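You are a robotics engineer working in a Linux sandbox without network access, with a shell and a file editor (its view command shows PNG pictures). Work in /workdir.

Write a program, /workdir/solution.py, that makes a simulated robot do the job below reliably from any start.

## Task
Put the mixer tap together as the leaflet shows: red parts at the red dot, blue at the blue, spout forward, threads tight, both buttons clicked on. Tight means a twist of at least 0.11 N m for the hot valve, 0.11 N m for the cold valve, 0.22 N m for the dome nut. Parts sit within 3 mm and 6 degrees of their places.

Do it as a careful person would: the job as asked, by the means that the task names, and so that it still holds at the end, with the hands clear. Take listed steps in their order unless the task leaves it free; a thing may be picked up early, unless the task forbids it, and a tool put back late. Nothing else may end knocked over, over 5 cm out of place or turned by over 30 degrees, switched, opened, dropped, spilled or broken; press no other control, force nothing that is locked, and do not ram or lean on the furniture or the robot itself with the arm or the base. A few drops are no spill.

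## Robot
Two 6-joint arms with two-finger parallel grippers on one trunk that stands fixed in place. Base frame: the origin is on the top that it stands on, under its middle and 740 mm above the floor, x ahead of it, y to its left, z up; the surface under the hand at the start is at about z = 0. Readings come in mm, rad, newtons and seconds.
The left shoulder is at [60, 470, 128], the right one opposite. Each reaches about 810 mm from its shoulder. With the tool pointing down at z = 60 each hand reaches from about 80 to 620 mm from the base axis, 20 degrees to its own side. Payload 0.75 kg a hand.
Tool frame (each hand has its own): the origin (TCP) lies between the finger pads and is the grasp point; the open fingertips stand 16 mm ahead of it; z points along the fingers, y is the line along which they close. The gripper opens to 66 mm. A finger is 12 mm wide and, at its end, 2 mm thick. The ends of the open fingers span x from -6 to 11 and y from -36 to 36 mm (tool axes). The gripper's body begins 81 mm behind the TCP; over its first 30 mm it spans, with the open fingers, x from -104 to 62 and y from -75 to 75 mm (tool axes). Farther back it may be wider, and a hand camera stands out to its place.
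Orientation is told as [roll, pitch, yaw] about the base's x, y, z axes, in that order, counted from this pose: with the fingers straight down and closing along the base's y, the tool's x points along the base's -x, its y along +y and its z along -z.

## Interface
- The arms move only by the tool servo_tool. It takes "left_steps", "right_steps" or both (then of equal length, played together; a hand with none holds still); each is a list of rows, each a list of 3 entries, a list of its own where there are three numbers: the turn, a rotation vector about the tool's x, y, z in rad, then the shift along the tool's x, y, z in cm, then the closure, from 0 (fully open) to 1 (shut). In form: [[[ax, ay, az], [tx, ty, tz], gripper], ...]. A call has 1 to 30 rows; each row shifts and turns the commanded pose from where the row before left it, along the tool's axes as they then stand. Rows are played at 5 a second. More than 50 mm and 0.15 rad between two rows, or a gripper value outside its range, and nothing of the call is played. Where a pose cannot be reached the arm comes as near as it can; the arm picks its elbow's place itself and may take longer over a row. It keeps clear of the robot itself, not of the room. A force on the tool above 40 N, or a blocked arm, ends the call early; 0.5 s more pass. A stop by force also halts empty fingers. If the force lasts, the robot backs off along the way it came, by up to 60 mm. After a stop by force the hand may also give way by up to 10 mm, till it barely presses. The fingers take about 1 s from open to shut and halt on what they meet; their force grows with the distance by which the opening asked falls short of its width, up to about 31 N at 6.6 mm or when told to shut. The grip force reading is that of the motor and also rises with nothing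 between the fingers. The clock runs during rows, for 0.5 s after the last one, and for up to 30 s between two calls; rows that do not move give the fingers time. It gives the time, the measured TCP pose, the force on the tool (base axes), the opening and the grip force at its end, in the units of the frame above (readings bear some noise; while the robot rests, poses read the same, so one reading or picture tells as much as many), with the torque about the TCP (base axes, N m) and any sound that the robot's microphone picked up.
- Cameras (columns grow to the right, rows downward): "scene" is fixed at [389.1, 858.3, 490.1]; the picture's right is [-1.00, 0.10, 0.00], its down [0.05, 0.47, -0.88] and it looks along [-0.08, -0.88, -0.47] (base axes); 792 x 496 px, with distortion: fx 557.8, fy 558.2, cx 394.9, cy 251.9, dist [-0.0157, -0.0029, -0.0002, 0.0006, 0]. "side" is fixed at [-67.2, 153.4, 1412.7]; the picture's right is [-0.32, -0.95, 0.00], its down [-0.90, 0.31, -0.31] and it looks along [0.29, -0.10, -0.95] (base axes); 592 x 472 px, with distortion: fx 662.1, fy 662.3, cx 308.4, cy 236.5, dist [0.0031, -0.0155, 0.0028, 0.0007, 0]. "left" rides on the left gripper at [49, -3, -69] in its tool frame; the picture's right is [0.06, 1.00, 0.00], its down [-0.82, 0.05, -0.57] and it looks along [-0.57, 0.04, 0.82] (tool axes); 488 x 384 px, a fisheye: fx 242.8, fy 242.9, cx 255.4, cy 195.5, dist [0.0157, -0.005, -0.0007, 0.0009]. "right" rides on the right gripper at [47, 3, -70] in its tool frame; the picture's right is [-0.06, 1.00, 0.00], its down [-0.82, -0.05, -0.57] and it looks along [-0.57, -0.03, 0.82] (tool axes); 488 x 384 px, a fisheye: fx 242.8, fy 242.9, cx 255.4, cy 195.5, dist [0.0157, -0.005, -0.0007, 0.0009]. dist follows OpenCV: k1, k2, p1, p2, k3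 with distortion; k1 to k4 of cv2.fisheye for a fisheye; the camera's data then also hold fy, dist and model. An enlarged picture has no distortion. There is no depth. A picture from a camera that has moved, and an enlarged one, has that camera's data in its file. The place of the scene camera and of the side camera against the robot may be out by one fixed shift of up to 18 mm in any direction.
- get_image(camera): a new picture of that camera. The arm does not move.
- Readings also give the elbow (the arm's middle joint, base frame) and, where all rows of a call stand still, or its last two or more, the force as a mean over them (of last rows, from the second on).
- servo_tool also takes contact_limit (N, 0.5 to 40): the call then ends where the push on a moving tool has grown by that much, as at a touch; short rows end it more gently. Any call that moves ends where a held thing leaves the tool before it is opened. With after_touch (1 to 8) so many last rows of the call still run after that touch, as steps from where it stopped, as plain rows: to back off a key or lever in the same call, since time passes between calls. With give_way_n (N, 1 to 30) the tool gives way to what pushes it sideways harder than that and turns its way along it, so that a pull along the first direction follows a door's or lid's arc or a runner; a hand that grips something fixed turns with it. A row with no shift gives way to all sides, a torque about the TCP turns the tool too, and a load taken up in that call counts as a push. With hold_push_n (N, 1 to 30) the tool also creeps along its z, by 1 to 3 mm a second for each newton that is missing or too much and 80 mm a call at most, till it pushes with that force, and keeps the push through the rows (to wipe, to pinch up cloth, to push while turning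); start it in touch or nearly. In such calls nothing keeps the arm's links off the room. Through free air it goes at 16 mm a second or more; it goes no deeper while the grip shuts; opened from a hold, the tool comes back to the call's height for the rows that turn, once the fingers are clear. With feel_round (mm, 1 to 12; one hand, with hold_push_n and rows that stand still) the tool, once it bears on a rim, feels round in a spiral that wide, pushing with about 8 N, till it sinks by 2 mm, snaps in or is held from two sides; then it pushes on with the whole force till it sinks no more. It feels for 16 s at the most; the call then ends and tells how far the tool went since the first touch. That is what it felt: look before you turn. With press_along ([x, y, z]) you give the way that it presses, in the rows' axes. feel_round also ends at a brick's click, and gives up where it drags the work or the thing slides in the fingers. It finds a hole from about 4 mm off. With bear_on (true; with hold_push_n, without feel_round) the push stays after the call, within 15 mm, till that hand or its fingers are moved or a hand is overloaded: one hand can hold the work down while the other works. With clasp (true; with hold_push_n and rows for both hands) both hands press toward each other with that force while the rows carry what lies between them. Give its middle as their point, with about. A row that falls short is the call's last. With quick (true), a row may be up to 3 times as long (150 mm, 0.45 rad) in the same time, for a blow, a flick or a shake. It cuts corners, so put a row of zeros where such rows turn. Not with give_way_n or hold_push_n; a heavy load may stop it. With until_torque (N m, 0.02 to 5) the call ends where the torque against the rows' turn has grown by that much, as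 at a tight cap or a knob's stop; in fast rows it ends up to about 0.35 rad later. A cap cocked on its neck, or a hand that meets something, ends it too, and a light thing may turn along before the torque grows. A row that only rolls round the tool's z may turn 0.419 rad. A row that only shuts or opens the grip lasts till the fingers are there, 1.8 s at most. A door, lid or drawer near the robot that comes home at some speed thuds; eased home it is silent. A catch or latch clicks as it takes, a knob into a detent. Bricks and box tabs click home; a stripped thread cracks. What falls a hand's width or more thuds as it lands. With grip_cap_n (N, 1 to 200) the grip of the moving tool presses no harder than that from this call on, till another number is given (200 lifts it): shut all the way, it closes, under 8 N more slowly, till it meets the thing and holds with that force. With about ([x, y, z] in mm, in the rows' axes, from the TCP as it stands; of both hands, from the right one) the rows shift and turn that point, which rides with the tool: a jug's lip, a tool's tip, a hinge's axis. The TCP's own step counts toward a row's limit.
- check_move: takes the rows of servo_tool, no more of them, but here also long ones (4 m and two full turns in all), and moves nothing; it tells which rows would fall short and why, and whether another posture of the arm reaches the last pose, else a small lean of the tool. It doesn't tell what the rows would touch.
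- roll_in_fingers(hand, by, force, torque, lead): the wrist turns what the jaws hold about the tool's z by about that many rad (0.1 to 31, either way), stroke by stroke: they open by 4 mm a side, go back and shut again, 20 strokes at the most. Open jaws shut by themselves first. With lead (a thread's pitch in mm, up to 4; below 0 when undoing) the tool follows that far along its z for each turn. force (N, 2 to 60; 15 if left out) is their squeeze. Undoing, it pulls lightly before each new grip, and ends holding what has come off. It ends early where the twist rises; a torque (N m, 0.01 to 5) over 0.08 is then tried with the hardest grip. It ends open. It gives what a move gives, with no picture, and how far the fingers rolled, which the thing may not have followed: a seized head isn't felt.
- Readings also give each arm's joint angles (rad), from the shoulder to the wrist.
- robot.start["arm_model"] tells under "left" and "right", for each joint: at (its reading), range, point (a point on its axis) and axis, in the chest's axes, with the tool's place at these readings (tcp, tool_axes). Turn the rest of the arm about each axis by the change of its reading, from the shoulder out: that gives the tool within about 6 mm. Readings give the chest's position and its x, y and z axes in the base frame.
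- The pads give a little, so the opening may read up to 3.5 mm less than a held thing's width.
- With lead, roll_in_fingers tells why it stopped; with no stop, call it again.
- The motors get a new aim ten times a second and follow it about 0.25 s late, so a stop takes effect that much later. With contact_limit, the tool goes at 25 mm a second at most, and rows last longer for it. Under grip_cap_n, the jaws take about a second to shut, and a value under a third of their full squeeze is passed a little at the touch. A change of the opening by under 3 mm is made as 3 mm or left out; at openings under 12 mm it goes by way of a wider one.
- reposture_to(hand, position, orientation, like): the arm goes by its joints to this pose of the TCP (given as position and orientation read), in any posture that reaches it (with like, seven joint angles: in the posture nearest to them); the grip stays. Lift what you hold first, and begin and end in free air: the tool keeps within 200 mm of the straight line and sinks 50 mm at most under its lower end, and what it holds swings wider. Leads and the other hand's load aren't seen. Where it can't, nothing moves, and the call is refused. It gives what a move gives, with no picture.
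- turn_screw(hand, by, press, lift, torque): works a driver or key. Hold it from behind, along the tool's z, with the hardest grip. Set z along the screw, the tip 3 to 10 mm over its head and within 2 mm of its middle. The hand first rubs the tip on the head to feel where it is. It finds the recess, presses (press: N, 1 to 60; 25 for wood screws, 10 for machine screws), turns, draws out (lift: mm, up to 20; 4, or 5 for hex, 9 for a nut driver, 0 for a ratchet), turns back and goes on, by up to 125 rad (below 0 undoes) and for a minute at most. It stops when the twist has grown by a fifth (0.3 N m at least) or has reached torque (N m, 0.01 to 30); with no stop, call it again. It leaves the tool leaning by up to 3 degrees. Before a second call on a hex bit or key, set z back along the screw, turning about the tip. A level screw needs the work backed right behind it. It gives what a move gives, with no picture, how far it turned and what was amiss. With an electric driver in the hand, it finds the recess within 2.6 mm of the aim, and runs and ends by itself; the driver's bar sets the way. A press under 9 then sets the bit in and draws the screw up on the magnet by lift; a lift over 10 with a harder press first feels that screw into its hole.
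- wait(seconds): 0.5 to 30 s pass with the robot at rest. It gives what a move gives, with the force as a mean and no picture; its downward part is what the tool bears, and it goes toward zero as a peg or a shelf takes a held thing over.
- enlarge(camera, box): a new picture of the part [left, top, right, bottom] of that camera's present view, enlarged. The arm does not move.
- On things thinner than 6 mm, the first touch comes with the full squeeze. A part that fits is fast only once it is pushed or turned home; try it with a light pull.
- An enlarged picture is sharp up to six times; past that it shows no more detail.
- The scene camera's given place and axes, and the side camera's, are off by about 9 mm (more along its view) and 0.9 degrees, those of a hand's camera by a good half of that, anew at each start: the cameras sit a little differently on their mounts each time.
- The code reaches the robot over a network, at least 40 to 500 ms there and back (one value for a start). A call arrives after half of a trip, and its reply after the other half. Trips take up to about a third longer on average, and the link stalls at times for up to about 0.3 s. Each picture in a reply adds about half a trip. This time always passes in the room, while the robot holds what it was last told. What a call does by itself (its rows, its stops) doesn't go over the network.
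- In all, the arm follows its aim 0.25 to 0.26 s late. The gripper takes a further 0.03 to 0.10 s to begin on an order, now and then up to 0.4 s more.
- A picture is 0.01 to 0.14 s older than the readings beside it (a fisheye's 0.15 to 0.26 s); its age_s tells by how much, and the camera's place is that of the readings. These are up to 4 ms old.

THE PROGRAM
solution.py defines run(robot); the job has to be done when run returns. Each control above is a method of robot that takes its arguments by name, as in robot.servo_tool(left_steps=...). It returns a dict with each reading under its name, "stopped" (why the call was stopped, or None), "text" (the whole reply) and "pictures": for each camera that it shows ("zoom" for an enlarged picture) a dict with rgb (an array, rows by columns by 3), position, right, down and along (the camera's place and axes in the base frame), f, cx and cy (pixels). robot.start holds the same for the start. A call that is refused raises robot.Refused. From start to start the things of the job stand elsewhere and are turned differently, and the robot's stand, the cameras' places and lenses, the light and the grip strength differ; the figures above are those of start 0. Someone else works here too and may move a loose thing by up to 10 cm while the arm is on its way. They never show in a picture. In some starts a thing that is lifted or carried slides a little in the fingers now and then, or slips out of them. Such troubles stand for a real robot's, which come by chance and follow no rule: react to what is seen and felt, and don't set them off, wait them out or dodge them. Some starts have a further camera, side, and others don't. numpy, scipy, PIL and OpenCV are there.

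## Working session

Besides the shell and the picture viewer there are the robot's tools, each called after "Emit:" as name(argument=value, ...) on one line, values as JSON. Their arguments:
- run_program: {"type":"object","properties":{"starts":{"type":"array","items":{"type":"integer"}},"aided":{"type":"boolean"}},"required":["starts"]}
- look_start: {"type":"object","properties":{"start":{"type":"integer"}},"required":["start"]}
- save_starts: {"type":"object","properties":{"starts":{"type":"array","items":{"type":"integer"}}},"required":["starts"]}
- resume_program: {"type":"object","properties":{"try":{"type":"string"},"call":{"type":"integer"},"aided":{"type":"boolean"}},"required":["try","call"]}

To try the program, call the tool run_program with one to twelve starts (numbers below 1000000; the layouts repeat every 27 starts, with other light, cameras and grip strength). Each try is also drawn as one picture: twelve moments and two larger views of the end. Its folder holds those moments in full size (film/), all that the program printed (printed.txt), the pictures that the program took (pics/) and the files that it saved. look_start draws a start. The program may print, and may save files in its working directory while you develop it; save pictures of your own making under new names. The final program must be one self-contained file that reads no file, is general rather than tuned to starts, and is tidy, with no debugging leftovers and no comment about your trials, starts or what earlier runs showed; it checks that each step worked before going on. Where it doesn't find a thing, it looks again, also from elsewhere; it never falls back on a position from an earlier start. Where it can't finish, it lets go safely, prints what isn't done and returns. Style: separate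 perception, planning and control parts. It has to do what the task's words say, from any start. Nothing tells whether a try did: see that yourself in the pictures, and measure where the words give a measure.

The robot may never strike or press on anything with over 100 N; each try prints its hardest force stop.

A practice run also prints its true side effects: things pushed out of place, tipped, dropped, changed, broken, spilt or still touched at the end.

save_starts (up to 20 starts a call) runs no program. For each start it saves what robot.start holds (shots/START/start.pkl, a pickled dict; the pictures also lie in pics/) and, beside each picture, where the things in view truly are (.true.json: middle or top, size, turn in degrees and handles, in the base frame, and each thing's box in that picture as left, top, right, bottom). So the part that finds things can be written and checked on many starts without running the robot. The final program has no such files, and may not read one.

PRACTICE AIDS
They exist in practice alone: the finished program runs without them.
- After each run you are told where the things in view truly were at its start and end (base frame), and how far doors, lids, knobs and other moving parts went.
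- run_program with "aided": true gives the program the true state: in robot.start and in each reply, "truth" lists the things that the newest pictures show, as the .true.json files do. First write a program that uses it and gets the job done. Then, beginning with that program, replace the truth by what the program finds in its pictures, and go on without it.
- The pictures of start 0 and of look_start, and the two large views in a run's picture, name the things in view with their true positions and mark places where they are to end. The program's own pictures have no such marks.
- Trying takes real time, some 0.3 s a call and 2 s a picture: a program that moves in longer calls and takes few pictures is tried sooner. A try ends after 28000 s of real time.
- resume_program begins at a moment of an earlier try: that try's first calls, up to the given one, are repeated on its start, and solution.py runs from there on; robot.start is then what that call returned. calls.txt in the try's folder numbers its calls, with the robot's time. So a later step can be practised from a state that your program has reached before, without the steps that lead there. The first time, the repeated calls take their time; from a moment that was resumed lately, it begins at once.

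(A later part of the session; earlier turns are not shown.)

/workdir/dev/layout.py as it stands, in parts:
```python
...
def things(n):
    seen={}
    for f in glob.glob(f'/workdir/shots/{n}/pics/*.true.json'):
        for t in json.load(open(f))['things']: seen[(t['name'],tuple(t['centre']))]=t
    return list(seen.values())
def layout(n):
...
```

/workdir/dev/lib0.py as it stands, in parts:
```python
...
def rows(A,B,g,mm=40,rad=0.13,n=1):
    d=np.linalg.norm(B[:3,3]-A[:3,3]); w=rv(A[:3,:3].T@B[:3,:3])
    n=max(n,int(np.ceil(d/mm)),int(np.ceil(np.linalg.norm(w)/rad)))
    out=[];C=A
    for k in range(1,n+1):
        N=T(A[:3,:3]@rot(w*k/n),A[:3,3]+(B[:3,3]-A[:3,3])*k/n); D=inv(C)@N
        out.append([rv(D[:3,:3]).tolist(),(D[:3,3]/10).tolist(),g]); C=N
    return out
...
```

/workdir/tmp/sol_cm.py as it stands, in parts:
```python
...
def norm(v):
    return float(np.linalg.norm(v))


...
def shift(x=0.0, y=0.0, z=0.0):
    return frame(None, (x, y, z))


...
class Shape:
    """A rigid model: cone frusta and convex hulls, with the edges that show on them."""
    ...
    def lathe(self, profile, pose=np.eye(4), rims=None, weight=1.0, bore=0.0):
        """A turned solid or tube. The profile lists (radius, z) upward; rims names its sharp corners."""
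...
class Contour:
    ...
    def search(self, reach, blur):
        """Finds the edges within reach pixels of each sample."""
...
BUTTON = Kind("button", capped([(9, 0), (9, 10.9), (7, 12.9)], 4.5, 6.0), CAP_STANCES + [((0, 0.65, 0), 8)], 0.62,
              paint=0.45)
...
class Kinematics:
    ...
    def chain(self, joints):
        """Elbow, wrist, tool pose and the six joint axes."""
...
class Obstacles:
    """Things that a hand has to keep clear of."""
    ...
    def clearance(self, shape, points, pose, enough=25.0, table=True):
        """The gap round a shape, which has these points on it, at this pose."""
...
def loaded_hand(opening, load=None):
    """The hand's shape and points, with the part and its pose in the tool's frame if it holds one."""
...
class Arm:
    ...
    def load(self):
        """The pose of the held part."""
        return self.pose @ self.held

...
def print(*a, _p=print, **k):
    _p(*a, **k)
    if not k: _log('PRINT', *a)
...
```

```bash
cd /workdir && time python tmp/p1.py $(seq 0 26)
```

```text
0 body [351. -45.] -> [220. -20.] [515, 478] 0.0s drag 0.0 ('right', 0) hv:l65/6 cv:r65/10 STAGE r100/15 cv:l-10/0 lgr:l0/0 s:r-45/4 ugr:r0/0 dn:l-10/0 hs:l-10/0 cs:r-20/1 hh:r0/0 ch:l0/0 hb:l-10/1 cb:r0/1
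1 body [ 397. -119.] -> [220.  10.] [487, 506] 0.0s drag 0.0 ('right', 0) hv:l-45/5 cv:r-45/5 cv:l-10/0 lgr:r0/0 s:r0/0 ugr:l0/0 dn:l0/0 hs:r0/0 cs:l0/0 hh:r0/0 ch:l0/0 hb:l0/1 cb:r-10/1
2 body [274.  25.] -> [220.  10.] [487, 506] 0.1s drag 0.0 ('right', 0) hv: STAGE l100/21 cv:r45/5 cv:l0/0 lgr:r0/0 s:r0/1 ugr:l0/0 dn:l0/0 hs:l0/0 cs:r0/0 hh:l0/0 ch:r0/0 hb:l0/1 cb:r0/1
3 body [368. -19.] -> [250.   0.] [507, 507] 0.0s drag 0.3 ('right', 0) hv:l65/6 cv:r45/6 cv:l0/0 lgr:l0/0 s:r-45/5 ugr:r0/0 dn:l-20/1 hs:l0/0 cs:r0/0 hh:l0/0 ch:r0/0 hb:l0/1 cb:r0/1
4 body [371.   7.] -> [220.  20.] [478, 515] 0.0s drag 0.4 ('right', -10) hv:l45/6 cv: STAGE r100/20 cv:l-55/5 lgr:r0/0 s:r10/1 ugr:l0/0 dn:l-10/1 hs:l0/0 cs:r-10/0 hh:l0/0 ch:r0/0 hb:l0/1 cb:r0/1
5 body [316. -67.] -> [220. -20.] [515, 478] 0.0s drag 0.0 ('right', 0) hv:l65/6 cv:r65/6 cv:l-10/0 lgr:l0/0 s:r0/1 ugr:r0/0 dn:l-10/0 hs:r0/0 cs:l-10/0 hh:r0/0 ch:l-10/1 hb:l0/1 cb: STAGE r100/17
6 body [361.  76.] -> [260.   0.] [511, 511] 0.1s drag 0.0 ('left', 0) hv:l65/7 cv:r55/5 cv:l0/0 lgr:l0/0 s:r-45/5 ugr:r0/0 dn:l0/0 hs:l0/0 cs:r0/0 hh:l0/0 ch:r0/0 hb:l0/1 cb:r0/1
7 body [430.  64.] -> [200.  30.] [462, 519] 0.1s drag 0.4 ('left', -10) hv:l65/5 cv: STAGE r-80/22 cv:l0/0 lgr:r0/0 s:r-10/1 ugr:l0/0 dn:l0/0 hs:l0/0 cs:r0/0 hh:l0/0 ch:r0/0 hb:l0/1 cb:r0/1
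8 body [397.  85.] -> [200.  20.] [471, 510] 0.0s drag 0.0 ('left', 0) hv:l45/6 cv:r55/5 cv:l0/0 lgr:l0/0 s:r0/2 ugr:r0/0 dn:l0/0 hs:l-10/0 cs:r-20/1 hh:r0/0 ch:l0/0 hb:l10/2 cb:r-20/3
9 body [359. -39.] -> [220. -20.] [515, 478] 0.0s drag 0.0 ('right', 0) hv:l-65/6 cv: STAGE r100/15 cv:l-10/0 lgr:l0/0 s:r0/1 ugr:r0/0 dn:l-10/0 hs:r0/0 cs:l0/0 hh:r0/1 ch:l0/0 hb:l-10/1 cb:r0/1
10 body [351.  -3.] -> [220. -10.] [506, 487] 0.0s drag 0.4 ('left', -10) hv:l45/6 cv:r-45/5 cv:l0/0 lgr:r0/0 s:r0/1 ugr:l0/0 dn:l0/0 hs:r0/0 cs:l0/0 hh:r0/0 ch:l0/0 hb:l-10/1 cb:r0/1
11 body [323. -25.] -> [250.   0.] [507, 507] 0.0s drag 0.0 ('right', 0) hv:l-65/8 cv:r45/5 cv:l0/0 lgr:l0/0 s:r0/1 ugr:r0/0 dn:l0/0 hs:l0/0 cs:r0/0 hh:l0/0 ch:r0/0 hb:l0/1 cb:r0/1
12 body [424. -34.] -> [200. -40.] [529, 452] 0.1s drag 0.4 ('right', -10) hv:l65/5 cv:r-65/6 cv:l-55/6 lgr:r0/0 s:r0/1 ugr:l-10/1 dn:l-10/0 hs:l0/0 cs:r0/0 hh:r-10/1 ch:l-20/4 hb:l0/1 cb:r0/1
13 body [333.   0.] -> [240. -10.] [513, 494] 0.0s drag 0.1 ('right', 0) hv:l-55/6 cv:r55/5 cv:l55/6 lgr:r0/0 s:r0/1 ugr:l0/0 dn:l-20/1 hs:r0/0 cs:l0/0 hh:l-10/1 ch:r-10/3 hb:l10/2 cb:r-10/2
14 body [254.  26.] -> [200.  20.] [471, 510] 0.1s drag 0.0 ('right', 0) hv:l65/7 cv:r-45/5 cv:l0/0 lgr:l0/0 s:r0/0 ugr:r0/0 dn:l0/0 hs:r0/0 cs:l0/0 hh:r0/0 ch:l0/0 hb:l-10/1 cb:r-20/3
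15 body [299. -29.] -> [250.   0.] [507, 507] 0.0s drag 0.0 ('right', 0) hv:l-45/5 cv:r-65/6 cv:l0/0 lgr:r0/0 s:r0/0 ugr:l0/0 dn:l0/0 hs:r0/0 cs:l0/0 hh:r0/0 ch:l0/0 hb:l-10/3 cb:r-20/3
16 body [316.  -2.] -> [230. -10.] [509, 490] 0.0s drag 0.0 ('right', 0) hv:l-45/5 cv:r45/6 cv:l0/0 lgr:l0/0 s:r0/1 ugr:r0/0 dn:l0/0 hs:r0/0 cs:l0/0 hh:r0/1 ch:l0/0 hb:l-10/2 cb:r0/1
17 body [339.  -8.] -> [220.  10.] [487, 506] 0.0s drag 0.0 ('right', 0) hv:l-45/5 cv: STAGE r-100/20 cv: STAGE l100/17 lgr:l0/0 s:r0/0 ugr:r0/6 dn:l0/0 hs:l0/0 cs:r-10/0 hh:r0/0 ch:l0/1 hb:l0/1 cb:r-10/2
18 body [379.  88.] -> [270.  30.] [488, 542] 0.2s drag 0.0 ('left', 0) hv:l65/5 cv:r35/5 cv:l0/0 lgr:l0/0 s:r-10/1 ugr:r-10/1 dn:l-10/1 hs:l0/0 cs:r0/0 hh:l0/0 ch:r0/1 hb:l0/1 cb:r0/1
19 body [331.  43.] -> [230.  10.] [490, 509] 0.0s drag 0.0 ('left', 0) hv:l45/5 cv:r65/8 cv:l0/0 lgr:r0/0 s:r0/1 ugr:l0/0 dn:l0/0 hs:l0/0 cs:r0/0 hh:r-10/1 ch:l10/1 hb:l0/1 cb:r0/1
20 body [311.   5.] -> [220. -20.] [515, 478] 0.0s drag 0.0 ('left', 0) hv:r45/6 cv: STAGE r100/21 cv:l-10/0 lgr:l0/0 s:r0/1 ugr:r0/0 dn:l-10/1 hs:r-10/0 cs:l0/0 hh:r0/0 ch:l0/0 hb:l-10/2 cb:r0/1
21 body [338.  56.] -> [240.   0.] [503, 503] 0.0s drag 0.0 ('left', 0) hv:l45/6 cv:r65/6 cv:l0/0 lgr:r0/0 s:r0/0 ugr:l0/0 dn:l0/0 hs:r0/0 cs:l0/0 hh:l0/0 ch:r-10/1 hb:l0/1 cb:l-10/2
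22 body [341. -45.] -> [250.   0.] [507, 507] 0.0s drag 0.0 ('right', 0) hv:l65/7 cv: STAGE r-80/20 cv:l0/0 lgr:l0/0 s:r0/0 ugr:r0/0 dn:l0/0 hs:r0/0 cs:l0/0 hh:r0/0 ch:l0/0 hb:l-20/3 cb:r-10/2
23 body [418. -43.] -> [240.   0.] [503, 503] 0.0s drag 0.4 ('right', -10) hv:l65/8 cv:r35/6 cv:l0/0 lgr:l0/0 s:r0/0 ugr:r0/0 dn:l0/0 hs:l0/0 cs:r0/0 hh:l0/0 ch:r0/0 hb:l0/1 cb:r0/1
24 body [358. -53.] -> [220.  10.] [487, 506] 0.0s drag 0.0 ('right', 0) hv:l45/6 cv: STAGE r-100/19 cv:l0/0 lgr:r0/0 s:r0/0 ugr:l0/0 dn:l0/0 hs:r0/0 cs:l0/0 hh:r0/0 ch:l0/0 hb:l0/1 cb:r-10/1
25 body [422.  -8.] -> [230. -30.] [528, 472] 0.1s drag 0.5 ('right', -10) hv:l-45/6 cv:r55/6 cv:l-10/0 lgr:r0/0 s:r0/0 ugr:l-10/1 dn:l-10/0 hs:l0/0 cs:r0/0 hh:l0/0 ch:r0/0 hb: STAGE l-55/11(3s) cb:r0/1
26 body [315. -72.] -> [230.  10.] [490, 509] 0.0s drag 0.0 ('right', 0) hv:l-65/8 cv:r45/5 cv:l0/0 lgr:l0/0 s:r0/1 ugr:r0/0 dn:l0/0 hs:r0/0 cs:l0/0 hh:r0/0 ch:l0/0 hb:l0/1 cb:r-10/2
real	1m20.378s
user	1m19.518s
sys	0m0.148s
```

```bash
cd /workdir && cat tmp/p2.py; python tmp/p2.py | tail -40; python - <<'E'
import sys; sys.path.insert(0,'dev')
from layout import *
for n in range(27):
    T=things(n); b=[t for t in T if t['name']=='tap body'][0]; s=[t for t in T if t['name']=='swivel spout']
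    print(n,'body yaw',b['yaw'],[(t['centre'],t['yaw'],t['tilt']) for t in s])
d=pickle.load(open('runs/027_start5/cm.pkl','rb'))
import collections
print(collections.Counter(x[2][:160] for x in d).most_common(8))
E
```

```text
import sys; sys.path.insert(0,'/workdir/dev')
from layout import *
sc,arms=layout(0); P=Planner(sc,arms); sc.body=frame(about_z(np.radians(165)),(225,-2,0))
for p in sc.parts[:4]: p.mounted=p.seat; p.pose=None
sp=sc.parts[4]; print(sp.pose)
d=loadlog('026_start27'); f=[x for x in d['fits'] if x[0]=='find' and x[2]=='spout']; print(f[1][-1]); sp.pose=f[1][-1]
pose=sc.settle(SPOUT,sp.pose,4); ob=sc.obstacles(sp); it=Obstacles([(SPOUT.shape,pose)])
for c,(arm,g) in sorted(P.takes(pose,GRIPS[SPOUT].grasps),key=lambda x:x[0]):
    if g.opening!=49 or g.hold[0]!=33: continue
    tool=pose@g.pose
    print(arm.hand,round(c,1),round(g.azimuth*57.3),round(g.lean*57.3),'crowd',round(crowding(ob,g.opening,tool),1),'self',round(it.clearance(*loaded_hand(g.opening),tool,3,table=False),1),'seat',round(P.seating(arm,sp,inverse(g.pose),ob)[0],1), 'down', round(P.setting_down(arm,sp,inverse(g.pose),P.free_spots(sp,ob,pose[:3,3]),ob)[0],1))
[[   0.66   -0.05    0.75  280.79]
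 [   0.75    0.05   -0.65 -430.09]
 [   0.      1.      0.07   27.95]
 [   0.      0.      0.      1.  ]]
[[   0.3     0.1    -0.95  379.03]
 [  -0.95   -0.09   -0.31 -327.61]
 [  -0.11    0.99    0.07   25.47]
 [   0.      0.      0.      1.  ]]
right 2.5 90 80 crowd 0.0 self 1.3 seat inf down inf
right 2.9 90 100 crowd 0.0 self 0.1 seat inf down inf
right 3.6 90 115 crowd 0.0 self -2.2 seat inf down inf
right 3.7 90 65 crowd 0.0 self 1.6 seat inf down inf
right 6.0 90 135 crowd inf self -4.1 seat inf down inf
0 body yaw 176.0 [([359.0, -405.0, 22.0], -41.0, 86)]
1 body yaw 9.0 [([370.0, -469.0, 33.0], -168.0, 10)]
2 body yaw -137.0 [([290.0, -346.0, 51.0], -85.0, 0)]
3 body yaw -45.0 [([383.0, -504.0, 16.0], 14.0, 90)]
4 body yaw -175.0 [([352.0, -448.0, 51.0], -86.0, 0)]
5 body yaw 0.0 [([368.0, -471.0, 36.0], 58.0, 18)]
6 body yaw -88.0 [([339.0, -387.0, 19.0], -74.0, 90)]
7 body yaw -95.0 [([382.0, -358.0, 38.0], 84.0, 14)]
8 body yaw 54.0 [([329.0, -319.0, 38.0], 57.0, 14)]
9 body yaw 177.0 [([342.0, -407.0, 51.0], -90.0, 0)]
10 body yaw 173.0 [([348.0, -476.0, 51.0], -86.0, 0)]
11 body yaw -149.0 [([332.0, -478.0, 33.0], -172.0, 10)]
12 body yaw -112.0 [([341.0, -417.0, 51.0], -91.0, 0)]
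13 body yaw 28.0 [([369.0, -440.0, 36.0], -4.0, 18)]
14 body yaw 57.0 [([298.0, -348.0, 51.0], -88.0, 0)]
15 body yaw 35.0 [([327.0, -459.0, 33.0], 144.0, 11)]
16 body yaw 165.0 [([283.0, -391.0, 36.0], 16.0, 18)]
17 body yaw 6.0 [([319.0, -465.0, 51.0], -98.0, 0)]
18 body yaw -121.0 [([343.0, -346.0, 51.0], -93.0, 0)]
19 body yaw -165.0 [([343.0, -320.0, 51.0], -74.0, 0)]
20 body yaw 179.0 [([355.0, -323.0, 51.0], -87.0, 0)]
21 body yaw 22.0 [([320.0, -371.0, 51.0], -85.0, 0)]
22 body yaw 120.0 [([339.0, -425.0, 51.0], -90.0, 0)]
23 body yaw -102.0 [([352.0, -443.0, 51.0], -92.0, 0)]
24 body yaw 11.0 [([348.0, -422.0, 51.0], -88.0, 0)]
25 body yaw -114.0 [([339.0, -425.0, 51.0], -90.0, 0)]
26 body yaw 19.0 [([337.0, -464.0, 35.0], 103.0, 21)]
[('every row is in reach', 208), ("right hand would fall short: row 20 (row 20: the arm would meet the robot's body; short by 18.0 mm and 0.14 rad; no clear posture reaches the last pose from her", 1), ("right hand would fall short: row 20 (row 20: the arm would meet the robot's body; short by 3.0 mm and 0.017 rad; no clear posture reaches the last pose from her", 1), ("right hand would fall short: row 17, 18, 19, 20 (row 17: the arm would meet the robot's body; short by 2.0 mm and 0.052 rad; no clear posture reaches the last p", 1), ("right hand would fall short: row 19, 20 (row 19: the arm would meet the robot's body; short by 8.0 mm and 0.017 rad; no clear posture reaches the last pose from", 1), ("right hand would fall short: row 18, 19, 20 (row 18: the arm would meet the robot's body; short by 21.0 mm and 0.07 rad; no clear posture reaches the last pose ", 1), ("right hand would fall short: row 17, 18, 19, 20 (row 17: the arm would meet the robot's body; short by 19.0 mm and 0.105 rad; no clear posture reaches the last ", 1),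 ("right hand would fall short: row 19, 20 (row 19: the arm would meet the robot's body; short by 19.0 mm and 0.087 rad; no clear posture reaches the last pose fro", 1)]
```

View /workdir/start0/pics/000_side.png

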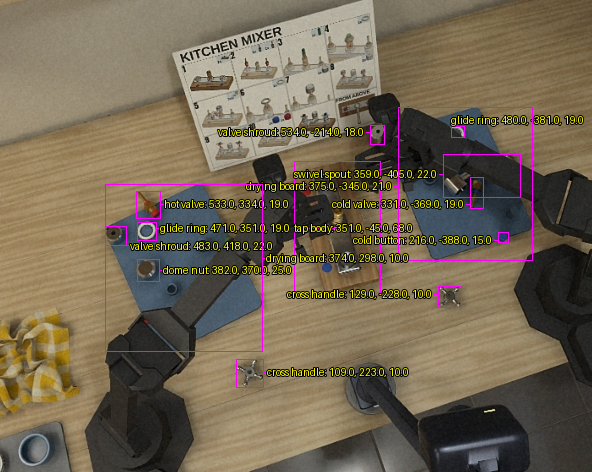

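```bash
cd /workdir && python - <<'E'
import sys; sys.path.insert(0,'dev')
from layout import *
import re
sc,arms=layout(5); m=arms[1].model
print([ (p.name,p.pose[:3,3].round(),p.pose[:3,2].round(2)) for p in sc.parts if p.kind is BUTTON], m.limits.T, m.shoulder, m.upper, m.fore, m.hand)
d=pickle.load(open('runs/027_start5/cm.pkl','rb'))
plate=Shape(6.).lathe([(105,0),(105,22)],shift(*m.shoulder[:2])); col=Shape(6.).lathe([(65,22),(65,175)],shift(*m.shoulder[:2])); trunk=Shape(6.).lathe([(55, 0), (55, 60), (35, 60), (35, 130)])
H=loaded_hand(33); rows=[]
for pose,q,t in d:
    g=[Obstacles([(s,np.eye(4))]).clearance(*H,pose,150,False) for s in (plate,col,trunk)]
    e,w,_,_=m.chain(q); ok=t.startswith('every'); sh=re.search(r'short by ([\d.]+) mm and ([\d.]+)',t)
    rows.append((ok,*g,q[2],q[4],norm(w[:2]),norm((w-m.shoulder)),norm((w-m.shoulder)[:2]),w[2],norm((pose[:3,3]-m.shoulder)[:2]),sh and sh.groups(),re.search(r'\(row \d+: ([^;]*)',t).group(1)[-22:] if not ok else ''))
print('ok plate col trunk elbow pitch w-trunk w-sh w-sh-xy wz tcp-sh')
for r in sorted(rows,key=lambda r:min(r[1:4])):
    if not r[0] or min(r[1:4])<32 or r[4]>2.42: print(int(r[0]),*[f'{x:.0f}' if abs(x)>3.2 else f'{x:.2f}' for x in r[1:11]],r[11] or '',r[12])
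E
```

```text
[('hot button', array([220., 342.,   8.]), array([0., 0., 1.])), ('cold button', array([ 218., -350.,    9.]), array([-0.09, -1.  ,  0.  ]))] [[-3.05 -1.82  0.03 -3.05 -1.83 -3.05]
 [ 3.05  1.22  3.11  3.05  2.2   3.05]] [  60. -470.  128.] 305.89687804879605 299.97786585013233 199.72566184644376
ok plate col trunk elbow pitch w-trunk w-sh w-sh-xy wz tcp-sh
0 -5 -61 150 2.89 1.37 584 134 117 194 9 ('31.0', '0.087')  meet the robot's body
0 -9 -57 150 2.93 1.28 410 121 73 225 54 ('26.0', '0.175')  meet the robot's body
0 50 -52 150 2.80 1.75 540 160 98 255 36 ('18.0', '0.035')  meet the robot's body
0 30 -49 150 2.86 1.52 476 145 34 268 39 ('14.0', '0.052')  meet the robot's body
0 44 -48 150 2.76 1.61 505 173 34 298 40 ('14.0', '0.07')  meet the robot's body
0 26 -40 150 2.94 1.40 451 119 111 171 149 ('2.0', '0.052')  meet the robot's body
0 -1.92 -37 150 2.86 1.12 545 145 132 186 115 ('15.0', '0.07')  meet the robot's body
0 25 -36 150 2.83 1.28 387 152 87 253 107 ('11.0', '0.017')  meet the robot's body
0 1.73 -33 150 3.05 1.66 457 88 17 214 97 ('17.0', '0.122')  meet the robot's body
0 63 -33 150 2.75 1.79 416 176 150 222 79 ('10.0', '0.052')  meet the robot's body
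0 23 -31 150 2.63 1.52 587 210 202 185 45 ('4.0', '0.035')  meet the robot's body
0 41 -31 150 2.74 2.00 603 178 142 236 35 ('19.0', '0.105')  meet the robot's body
0 27 -25 150 2.72 1.41 340 185 150 235 93 ('21.0', '0.07')  meet the robot's body
0 60 -24 150 2.83 1.14 505 151 93 247 197 ('12.0', '0.192')  meet the robot's body
1 33 -23 150 2.68 1.05 384 197 151 254 140  
0 150 150 -21 2.03 0.98 120 369 354 232 428 ('4.0', '0.035')  meet the robot's body
0 65 -21 150 2.80 1.82 536 160 71 272 111 ('5.0', '0.052')  meet the robot's body
0 68 -18 150 2.63 1.56 374 209 100 311 88 ('16.0', '0.017')  meet the robot's body
1 59 -16 150 2.74 1.08 431 178 75 290 157  
0 36 -15 150 2.69 1.24 425 192 125 273 108 ('15.0', '0.087')  meet the robot's body
0 -10 -5 150 2.62 1.30 477 213 213 135 63 ('18.0', '0.052')  meet the robot's body
0 30 -9 150 2.78 0.56 505 167 147 208 204 ('18.0', '0.14')  meet the robot's body
1 51 -7 150 2.92 0.65 402 124 72 229 187  
1 150 150 -6 1.60 1.92 45 463 453 221 333  
1 55 -6 150 2.61 1.41 447 215 117 308 105  
1 150 150 -4 1.94 1.29 122 391 383 204 401  
1 80 -3 150 2.55 1.50 446 234 128 323 101  
0 26 -2.34 150 2.69 1.08 351 193 142 259 143 ('16.0', '0.105')  meet the robot's body
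1 61 -1.74 150 2.72 1.20 392 185 117 271 148  
1 75 -1.74 150 2.53 1.52 550 237 118 334 101  
1 66 -0.88 150 2.67 1.08 481 198 113 291 175  
1 150 150 -0.63 2.13 0.90 153 345 333 217 324  
1 53 -0.21 150 2.62 1.61 365 212 111 309 117  
0 42 0.10 150 2.50 1.66 322 246 222 234 80 ('19.0', '0.087')  meet the robot's body
1 66 0.78 150 2.51 1.13 302 244 200 268 174  
1 75 1.12 150 2.88 1.43 397 138 93 231 195  
1 150 150 1.64 1.09 1.63 170 546 541 205 470  
1 65 2.54 150 2.41 1.88 485 272 245 247 89  
1 71 3 150 2.48 1.66 332 252 151 330 90  
1 74 4 150 2.72 1.44 360 183 117 268 146  
1 150 150 4 1.62 1.94 54 459 455 189 292  
1 150 150 6 1.93 0.84 144 391 371 254 413  
1 150 150 6 1.57 1.22 149 469 459 222 433  
0 150 150 7 1.73 1.55 120 435 416 255 404 ('16.0', '0.192')  meet the robot's body
1 74 7 150 2.67 1.43 586 200 114 292 145  
0 11 8 150 2.64 1.27 476 207 175 237 108 ('20.0', '0.105')  meet the robot's body
1 87 8 150 2.38 1.88 548 280 219 303 89  
1 150 150 8 1.73 1.09 118 436 425 222 410  
0 20 9 150 2.77 0.83 382 171 156 198 164 ('8.0', '0.017')  meet the robot's body
1 150 150 10 1.34 1.88 108 510 507 185 372  
0 14 10 150 2.66 1.16 310 202 188 201 142 ('10.0', '0.07')  meet the robot's body
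1 118 150 11 1.98 1.59 157 380 380 132 304  
1 150 150 11 0.94 1.96 143 565 549 259 452  
0 12 12 150 2.57 1.16 548 228 208 222 136 ('5.0', '0.035')  meet the robot's body
0 26 13 150 2.49 1.58 269 250 243 184 102 ('14.0', '0.052')  meet the robot's body
1 13 19 150 2.68 1.36 558 196 188 181 191  
0 14 18 150 2.48 1.47 482 253 243 199 109 ('9.0', '0.035')  meet the robot's body
1 150 150 15 1.85 1.04 113 411 392 252 392  
1 54 15 150 2.84 0.40 460 150 97 243 225  
1 150 150 16 1.72 0.95 110 439 408 291 477  
1 50 16 150 2.71 1.04 341 188 154 235 198  
1 17 41 56 2.73 0.93 344 180 180 127 315  
1 150 150 19 1.41 1.38 68 498 463 311 455  
1 59 19 150 2.57 1.33 484 227 114 325 133  
1 51 20 150 2.52 1.23 542 241 230 202 213  
1 150 150 21 1.61 1.73 88 460 446 241 332  
1 52 21 150 2.76 0.67 523 171 130 240 189  
1 22 28 150 2.60 1.02 452 218 194 227 154  
0 51 23 150 2.49 1.51 285 249 202 273 113 ('10.0', '0.052')  meet the robot's body
1 50 23 150 2.40 1.67 537 273 209 303 113  
1 150 150 25 2.03 0.82 136 368 357 216 372  
1 87 26 150 2.70 0.97 419 189 129 266 241  
0 26 26 150 2.54 1.17 495 236 211 234 159 ('3.0', '0.017')  meet the robot's body
1 51 26 150 2.42 1.68 460 268 257 203 126  
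1 150 150 27 1.74 1.41 239 434 434 153 388  
1 52 27 150 2.58 1.07 485 223 181 259 174  
1 129 150 28 2.00 1.03 142 375 355 248 345  
1 150 150 28 1.15 2.12 115 538 529 225 395  
1 150 150 28 2.00 0.51 144 376 348 269 458  
1 71 28 150 2.49 1.39 424 250 158 322 144  
1 61 29 150 2.83 0.48 374 151 124 214 272  
1 114 30 150 2.37 1.27 469 281 210 315 204  
1 69 31 150 2.44 1.43 361 262 203 295 158  
1 150 150 32 2.00 0.93 133 376 361 236 365  
1 58 35 150 2.44 1.23 438 262 182 317 182  
1 88 38 104 2.59 0.98 367 221 154 287 243  
1 101 39 150 2.57 0.90 435 226 143 303 232  
1 45 40 150 2.73 0.68 447 181 170 192 257  
1 79 44 116 2.70 0.43 343 190 139 257 253  
1 65 44 150 2.64 0.76 459 206 169 246 217  
1 74 45 106 2.68 0.51 319 195 155 246 253  
1 93 46 84 2.61 1.04 293 216 186 238 259  
1 51 50 150 2.47 1.25 513 255 238 219 191  
1 63 51 80 2.77 0.68 353 169 159 186 279  
1 77 51 93 2.48 1.33 299 253 218 257 201  
1 66 53 150 2.53 0.95 434 238 205 249 200  
1 98 55 150 2.52 1.55 312 241 214 239 223  
0 150 150 55 0.78 2.03 302 580 575 208 474 ('9.0', '0.122') uld meet the other arm
1 78 58 150 2.49 1.50 432 250 235 212 208  
1 59 69 90 2.62 0.81 273 212 202 194 247  
1 88 59 150 2.53 1.16 446 238 189 272 241  
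1 76 72 62 2.50 0.66 236 247 238 193 373  
1 64 65 150 2.50 1.09 289 248 235 208 249  
1 66 103 150 2.44 1.04 541 264 251 209 235  
1 76 68 150 2.61 0.50 463 216 199 213 250  
1 90 69 134 2.59 0.72 383 222 221 149 360  
1 84 74 83 2.48 0.82 254 253 226 241 238  
1 79 108 109 2.42 0.78 270 268 250 223 254  
1 104 80 109 2.50 0.90 266 246 246 144 342  
1 82 98 150 2.43 0.79 333 267 243 238 258  
```

```bash
cd /workdir && cat tmp/c1.py; for d in runs/026_start{31,37,32}; do echo "#### $d"; grep -B7 "did not close" $d/log.txt | cut -c1-190 | head -30; done; grep -B16 "glide ring is not in" runs/026_start29/log.txt | cut -c1-170; python tmp/c1.py runs/026_start31 846 856
```

```text
import pickle, sys, numpy as np
np.set_printoptions(precision=2, suppress=True, linewidth=200)
d=pickle.load(open(sys.argv[1]+'/log.pkl','rb'))
a,b=int(sys.argv[2]),int(sys.argv[3])
for n,kw,r in d['calls']:
    if a<=n<=b:
        h='left' if 'left_steps' in kw else 'right'
        rows=kw[h+'_steps']
        print(n,h,len(rows),'pos',r[h+'_position'],r[h+'_orientation'],'q',r[h+'_joint angles'],'F',r[h+'_force'],r['stopped'] and r['stopped'][:60], [k for k in r if k not in ('stopped',) and 'left' not in k and 'right' not in k and 'chest' not in k and k!='time_s'])
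#### runs/026_start31
[844 1452s] ===== install cold button real 2099
[844 1452s]  pick cold button right at [ 162.7 -364.7   -0.1] tilt 0 hold (7.5, 4) lean 0 open 34
[845 1458s]    sweep l 17 off [-0.8  2.2 -0.3 -0.1 -0.4  0.4] mrad [-10.  -8.   7.   0.  -5.  -4.]
[846 1462s]    sweep r 17 off [ 1.6 -0.8  1.  -0.  -0.1 -0. ] mrad [-10.  -1.  -3.  -1.   3.  -9.]
[847 1462s]    fit button 0.86 112 [-1.  -2.8 -0.7 -0.7  0.5 -0. ]
[851 1466s]   trim [-0.4 -1.6] r w34.1 F[1.0, 0.8, 2.5]
[854 1470s]   grip 0 r w0.0 F[1.5, 2.5, 1.3]
[854 1470s] PRINT Trying again: the fingers did not close on it
#### runs/026_start37
[666 1093s] ===== install cold handle real 1621
[666 1093s]  pick cold handle left at [135.2 170.8   0.1] tilt 0 hold (14, 6) lean 0 open 40
[667 1099s]    sweep r 18 off [-2.  -0.8  0.7 -0.   0.  -0.3] mrad [-1. -6.  2. -0.  5.  4.]
[668 1104s]    sweep l 22 off [ 0.3 -2.4 -0.5  0.2 -0.  -0.4] mrad [  2.  10. -10.  -2.   4.  -4.]
[669 1104s]    fit handle 0.72 234 [ 0.   8.1 -0.7  0.1 -0.2 -0.5]
[671 1106s]   trim [-0.4  0.3] l w40.0 F[-0.8, -1.1, 1.7]
[673 1109s]   grip 0 l w0.0 F[-0.6, 0.2, 1.7]
[673 1109s] PRINT Trying again: the fingers did not close on it
#### runs/026_start32
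[751 1399s] ===== install cold button real 2095
[751 1399s]  pick cold button right at [ 222.7 -355.6    9.1] tilt 89 hold (8.5, 2.5) lean 35 open 27
[752 1412s]    sweep l 21 off [ 1.6 -1.1 -0.5 -0.1 -0.4 -0. ] mrad [ 4.  1.  1. -0. -9.  4.]
[754 1421s]    sweep r 35 off [ 2.2 -0.3  2.1 -1.1  1.4 -1.9] mrad [-44. -14. -20.  21.   8. -58.]
[755 1421s]    fit button 0.81 103 [ 0.6 -4.4  1.4 -0.  -0.3 -0.5]
[759 1426s]   trim [-0.6  0.6] r w26.9 F[-2.3, 2.8, -4.1]
[762 1433s]   grip 0 r w0.0 F[-2.3, 1.6, 2.5]
[762 1433s] PRINT Trying again: the fingers did not close on it
[347 660s]    sweep l 30 off [-2.  -0.9  1.6 -0.2  0.3 -0.2] mrad [ 2. -1. -4.  6.  3. -2.]
[349 660s]    tap 0.71 618 [-1.7 -1.8 -1.2 -0.   0.1 -0.2] at [226.5  18.2   1.4]
[349 660s]    fit ring 0.66 218 [-1.2  0.1  0.1  0.9  1.1 -0. ]
[349 660s]   in hand l w38.6 F[2.6, -7.7, 2.5] lie [ 1.8  0.6 52.9] tilt 1.4 yaw 179
[353 664s]    tap 0.71 585 [ 0.2 -0.2 -0.  -0.1 -0.1 -0. ] at [226.6  18.    1.4]
[353 664s]    fit ring 0.73 240 [-0.  -0.3 -0.2 -0.  -0.1 -0. ]
[353 664s]   in hand l w38.6 F[3.7, -10.3, 1.1] lie [-0.2 -0.3 22.1] tilt 0.2 yaw -179
[353 664s]   trim [-0.3 -0.1] l w38.6 F[3.7, -10.3, 1.1] lie [-0.2 -0.3 22.1] tilt 0.2 yaw -179
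[355 667s]    fit ring 0.82 182 [0.4 0.4 0.1 0.1 0.  0. ]
[355 667s]   in hand l w38.6 F[1.3, -1.5, 3.3] lie [ 0.4 -0.3  9.5] tilt 0.0 yaw 179
[357 670s]   push 2.0 l w38.6 F[3.4, -6.6, 3.3] lie [-0.4  0.2  3.4] tilt 0.7 yaw 179
[359 672s]   grip 52 l w51.8 F[1.9, -4.7, -0.3]
[361 678s]    sweep l 14 off [ 0.3  0.5 -1.1  0.1  0.3  0.1] mrad [-3.  1.  1.  5.  2. -2.]
[363 678s]    tap 0.65 511 [ 0.8  0.4 -0.8  0.  -0.1  0.2] at [227.4  18.4   0.6]
[363 678s]    slide ring 0.73 146 [-0.1 -0.   2.3 -1.2 -1.   1. ]
[363 678s]   on tap upper glide ring [0.  0.1 2.3] tilt 1.6 yaw -178
[363 678s] PRINT Trying again: the upper glide ring is not in its seat
846 right 17 pos [169.3, -369.5, 64.3] [-0.058, -0.014, 1.007] q [0.817, -0.593, 0.0, 2.674, -0.063, 1.038, -0.161] F [3.0, 2.3, 1.9] None []
848 right 3 pos [165.0, -371.8, 37.4] [-0.049, 0.01, 1.014] q [0.822, -0.511, 0.0, 2.733, -0.063, 0.922, -0.154] F [0.7, 0.2, 3.9] None []
849 right 1 pos [165.2, -371.4, 36.2] [-0.049, 0.01, 1.016] q [0.822, -0.504, 0.0, 2.735, -0.063, 0.915, -0.155] F [-1.3, -1.0, 2.5] None []
850 right 1 pos [165.3, -371.4, 36.1] [-0.049, 0.01, 1.016] q [0.822, -0.504, 0.0, 2.735, -0.063, 0.913, -0.155] F [0.1, -1.7, 2.2] None []
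851 right 1 pos [166.5, -368.6, 36.1] [-0.054, -0.003, 1.014] q [0.833, -0.504, 0.0, 2.735, -0.066, 0.899, -0.141] F [1.0, 0.8, 2.5] None []
852 right 3 pos [164.6, -368.9, 27.2] [-0.047, 0.0, 1.014] q [0.833, -0.475, 0.0, 2.754, -0.061, 0.855, -0.145] F [0.2, 0.2, 3.7] None []
853 right 3 pos [163.3, -369.7, 27.5] [-0.045, 0.005, 1.014] q [0.834, -0.476, 0.0, 2.754, -0.061, 0.862, -0.141] F [3.2, 1.8, -0.8] None []
854 right 1 pos [163.4, -369.7, 27.7] [-0.045, 0.003, 1.014] q [0.834, -0.478, 0.0, 2.756, -0.059, 0.862, -0.141] F [1.5, 2.5, 1.3] None []
855 right 2 pos [161.3, -368.5, 45.8] [-0.042, 0.007, 1.005] q [0.845, -0.541, 0.0, 2.716, -0.051, 0.969, -0.133] F [0.5, 0.3, -4.2] None []
856 right 1 pos [161.1, -367.8, 46.5] [-0.044, 0.005, 1.004] q [0.85, -0.545, 0.0, 2.716, -0.052, 0.97, -0.124] F [0.7, 0.6, -4.7] None []
```

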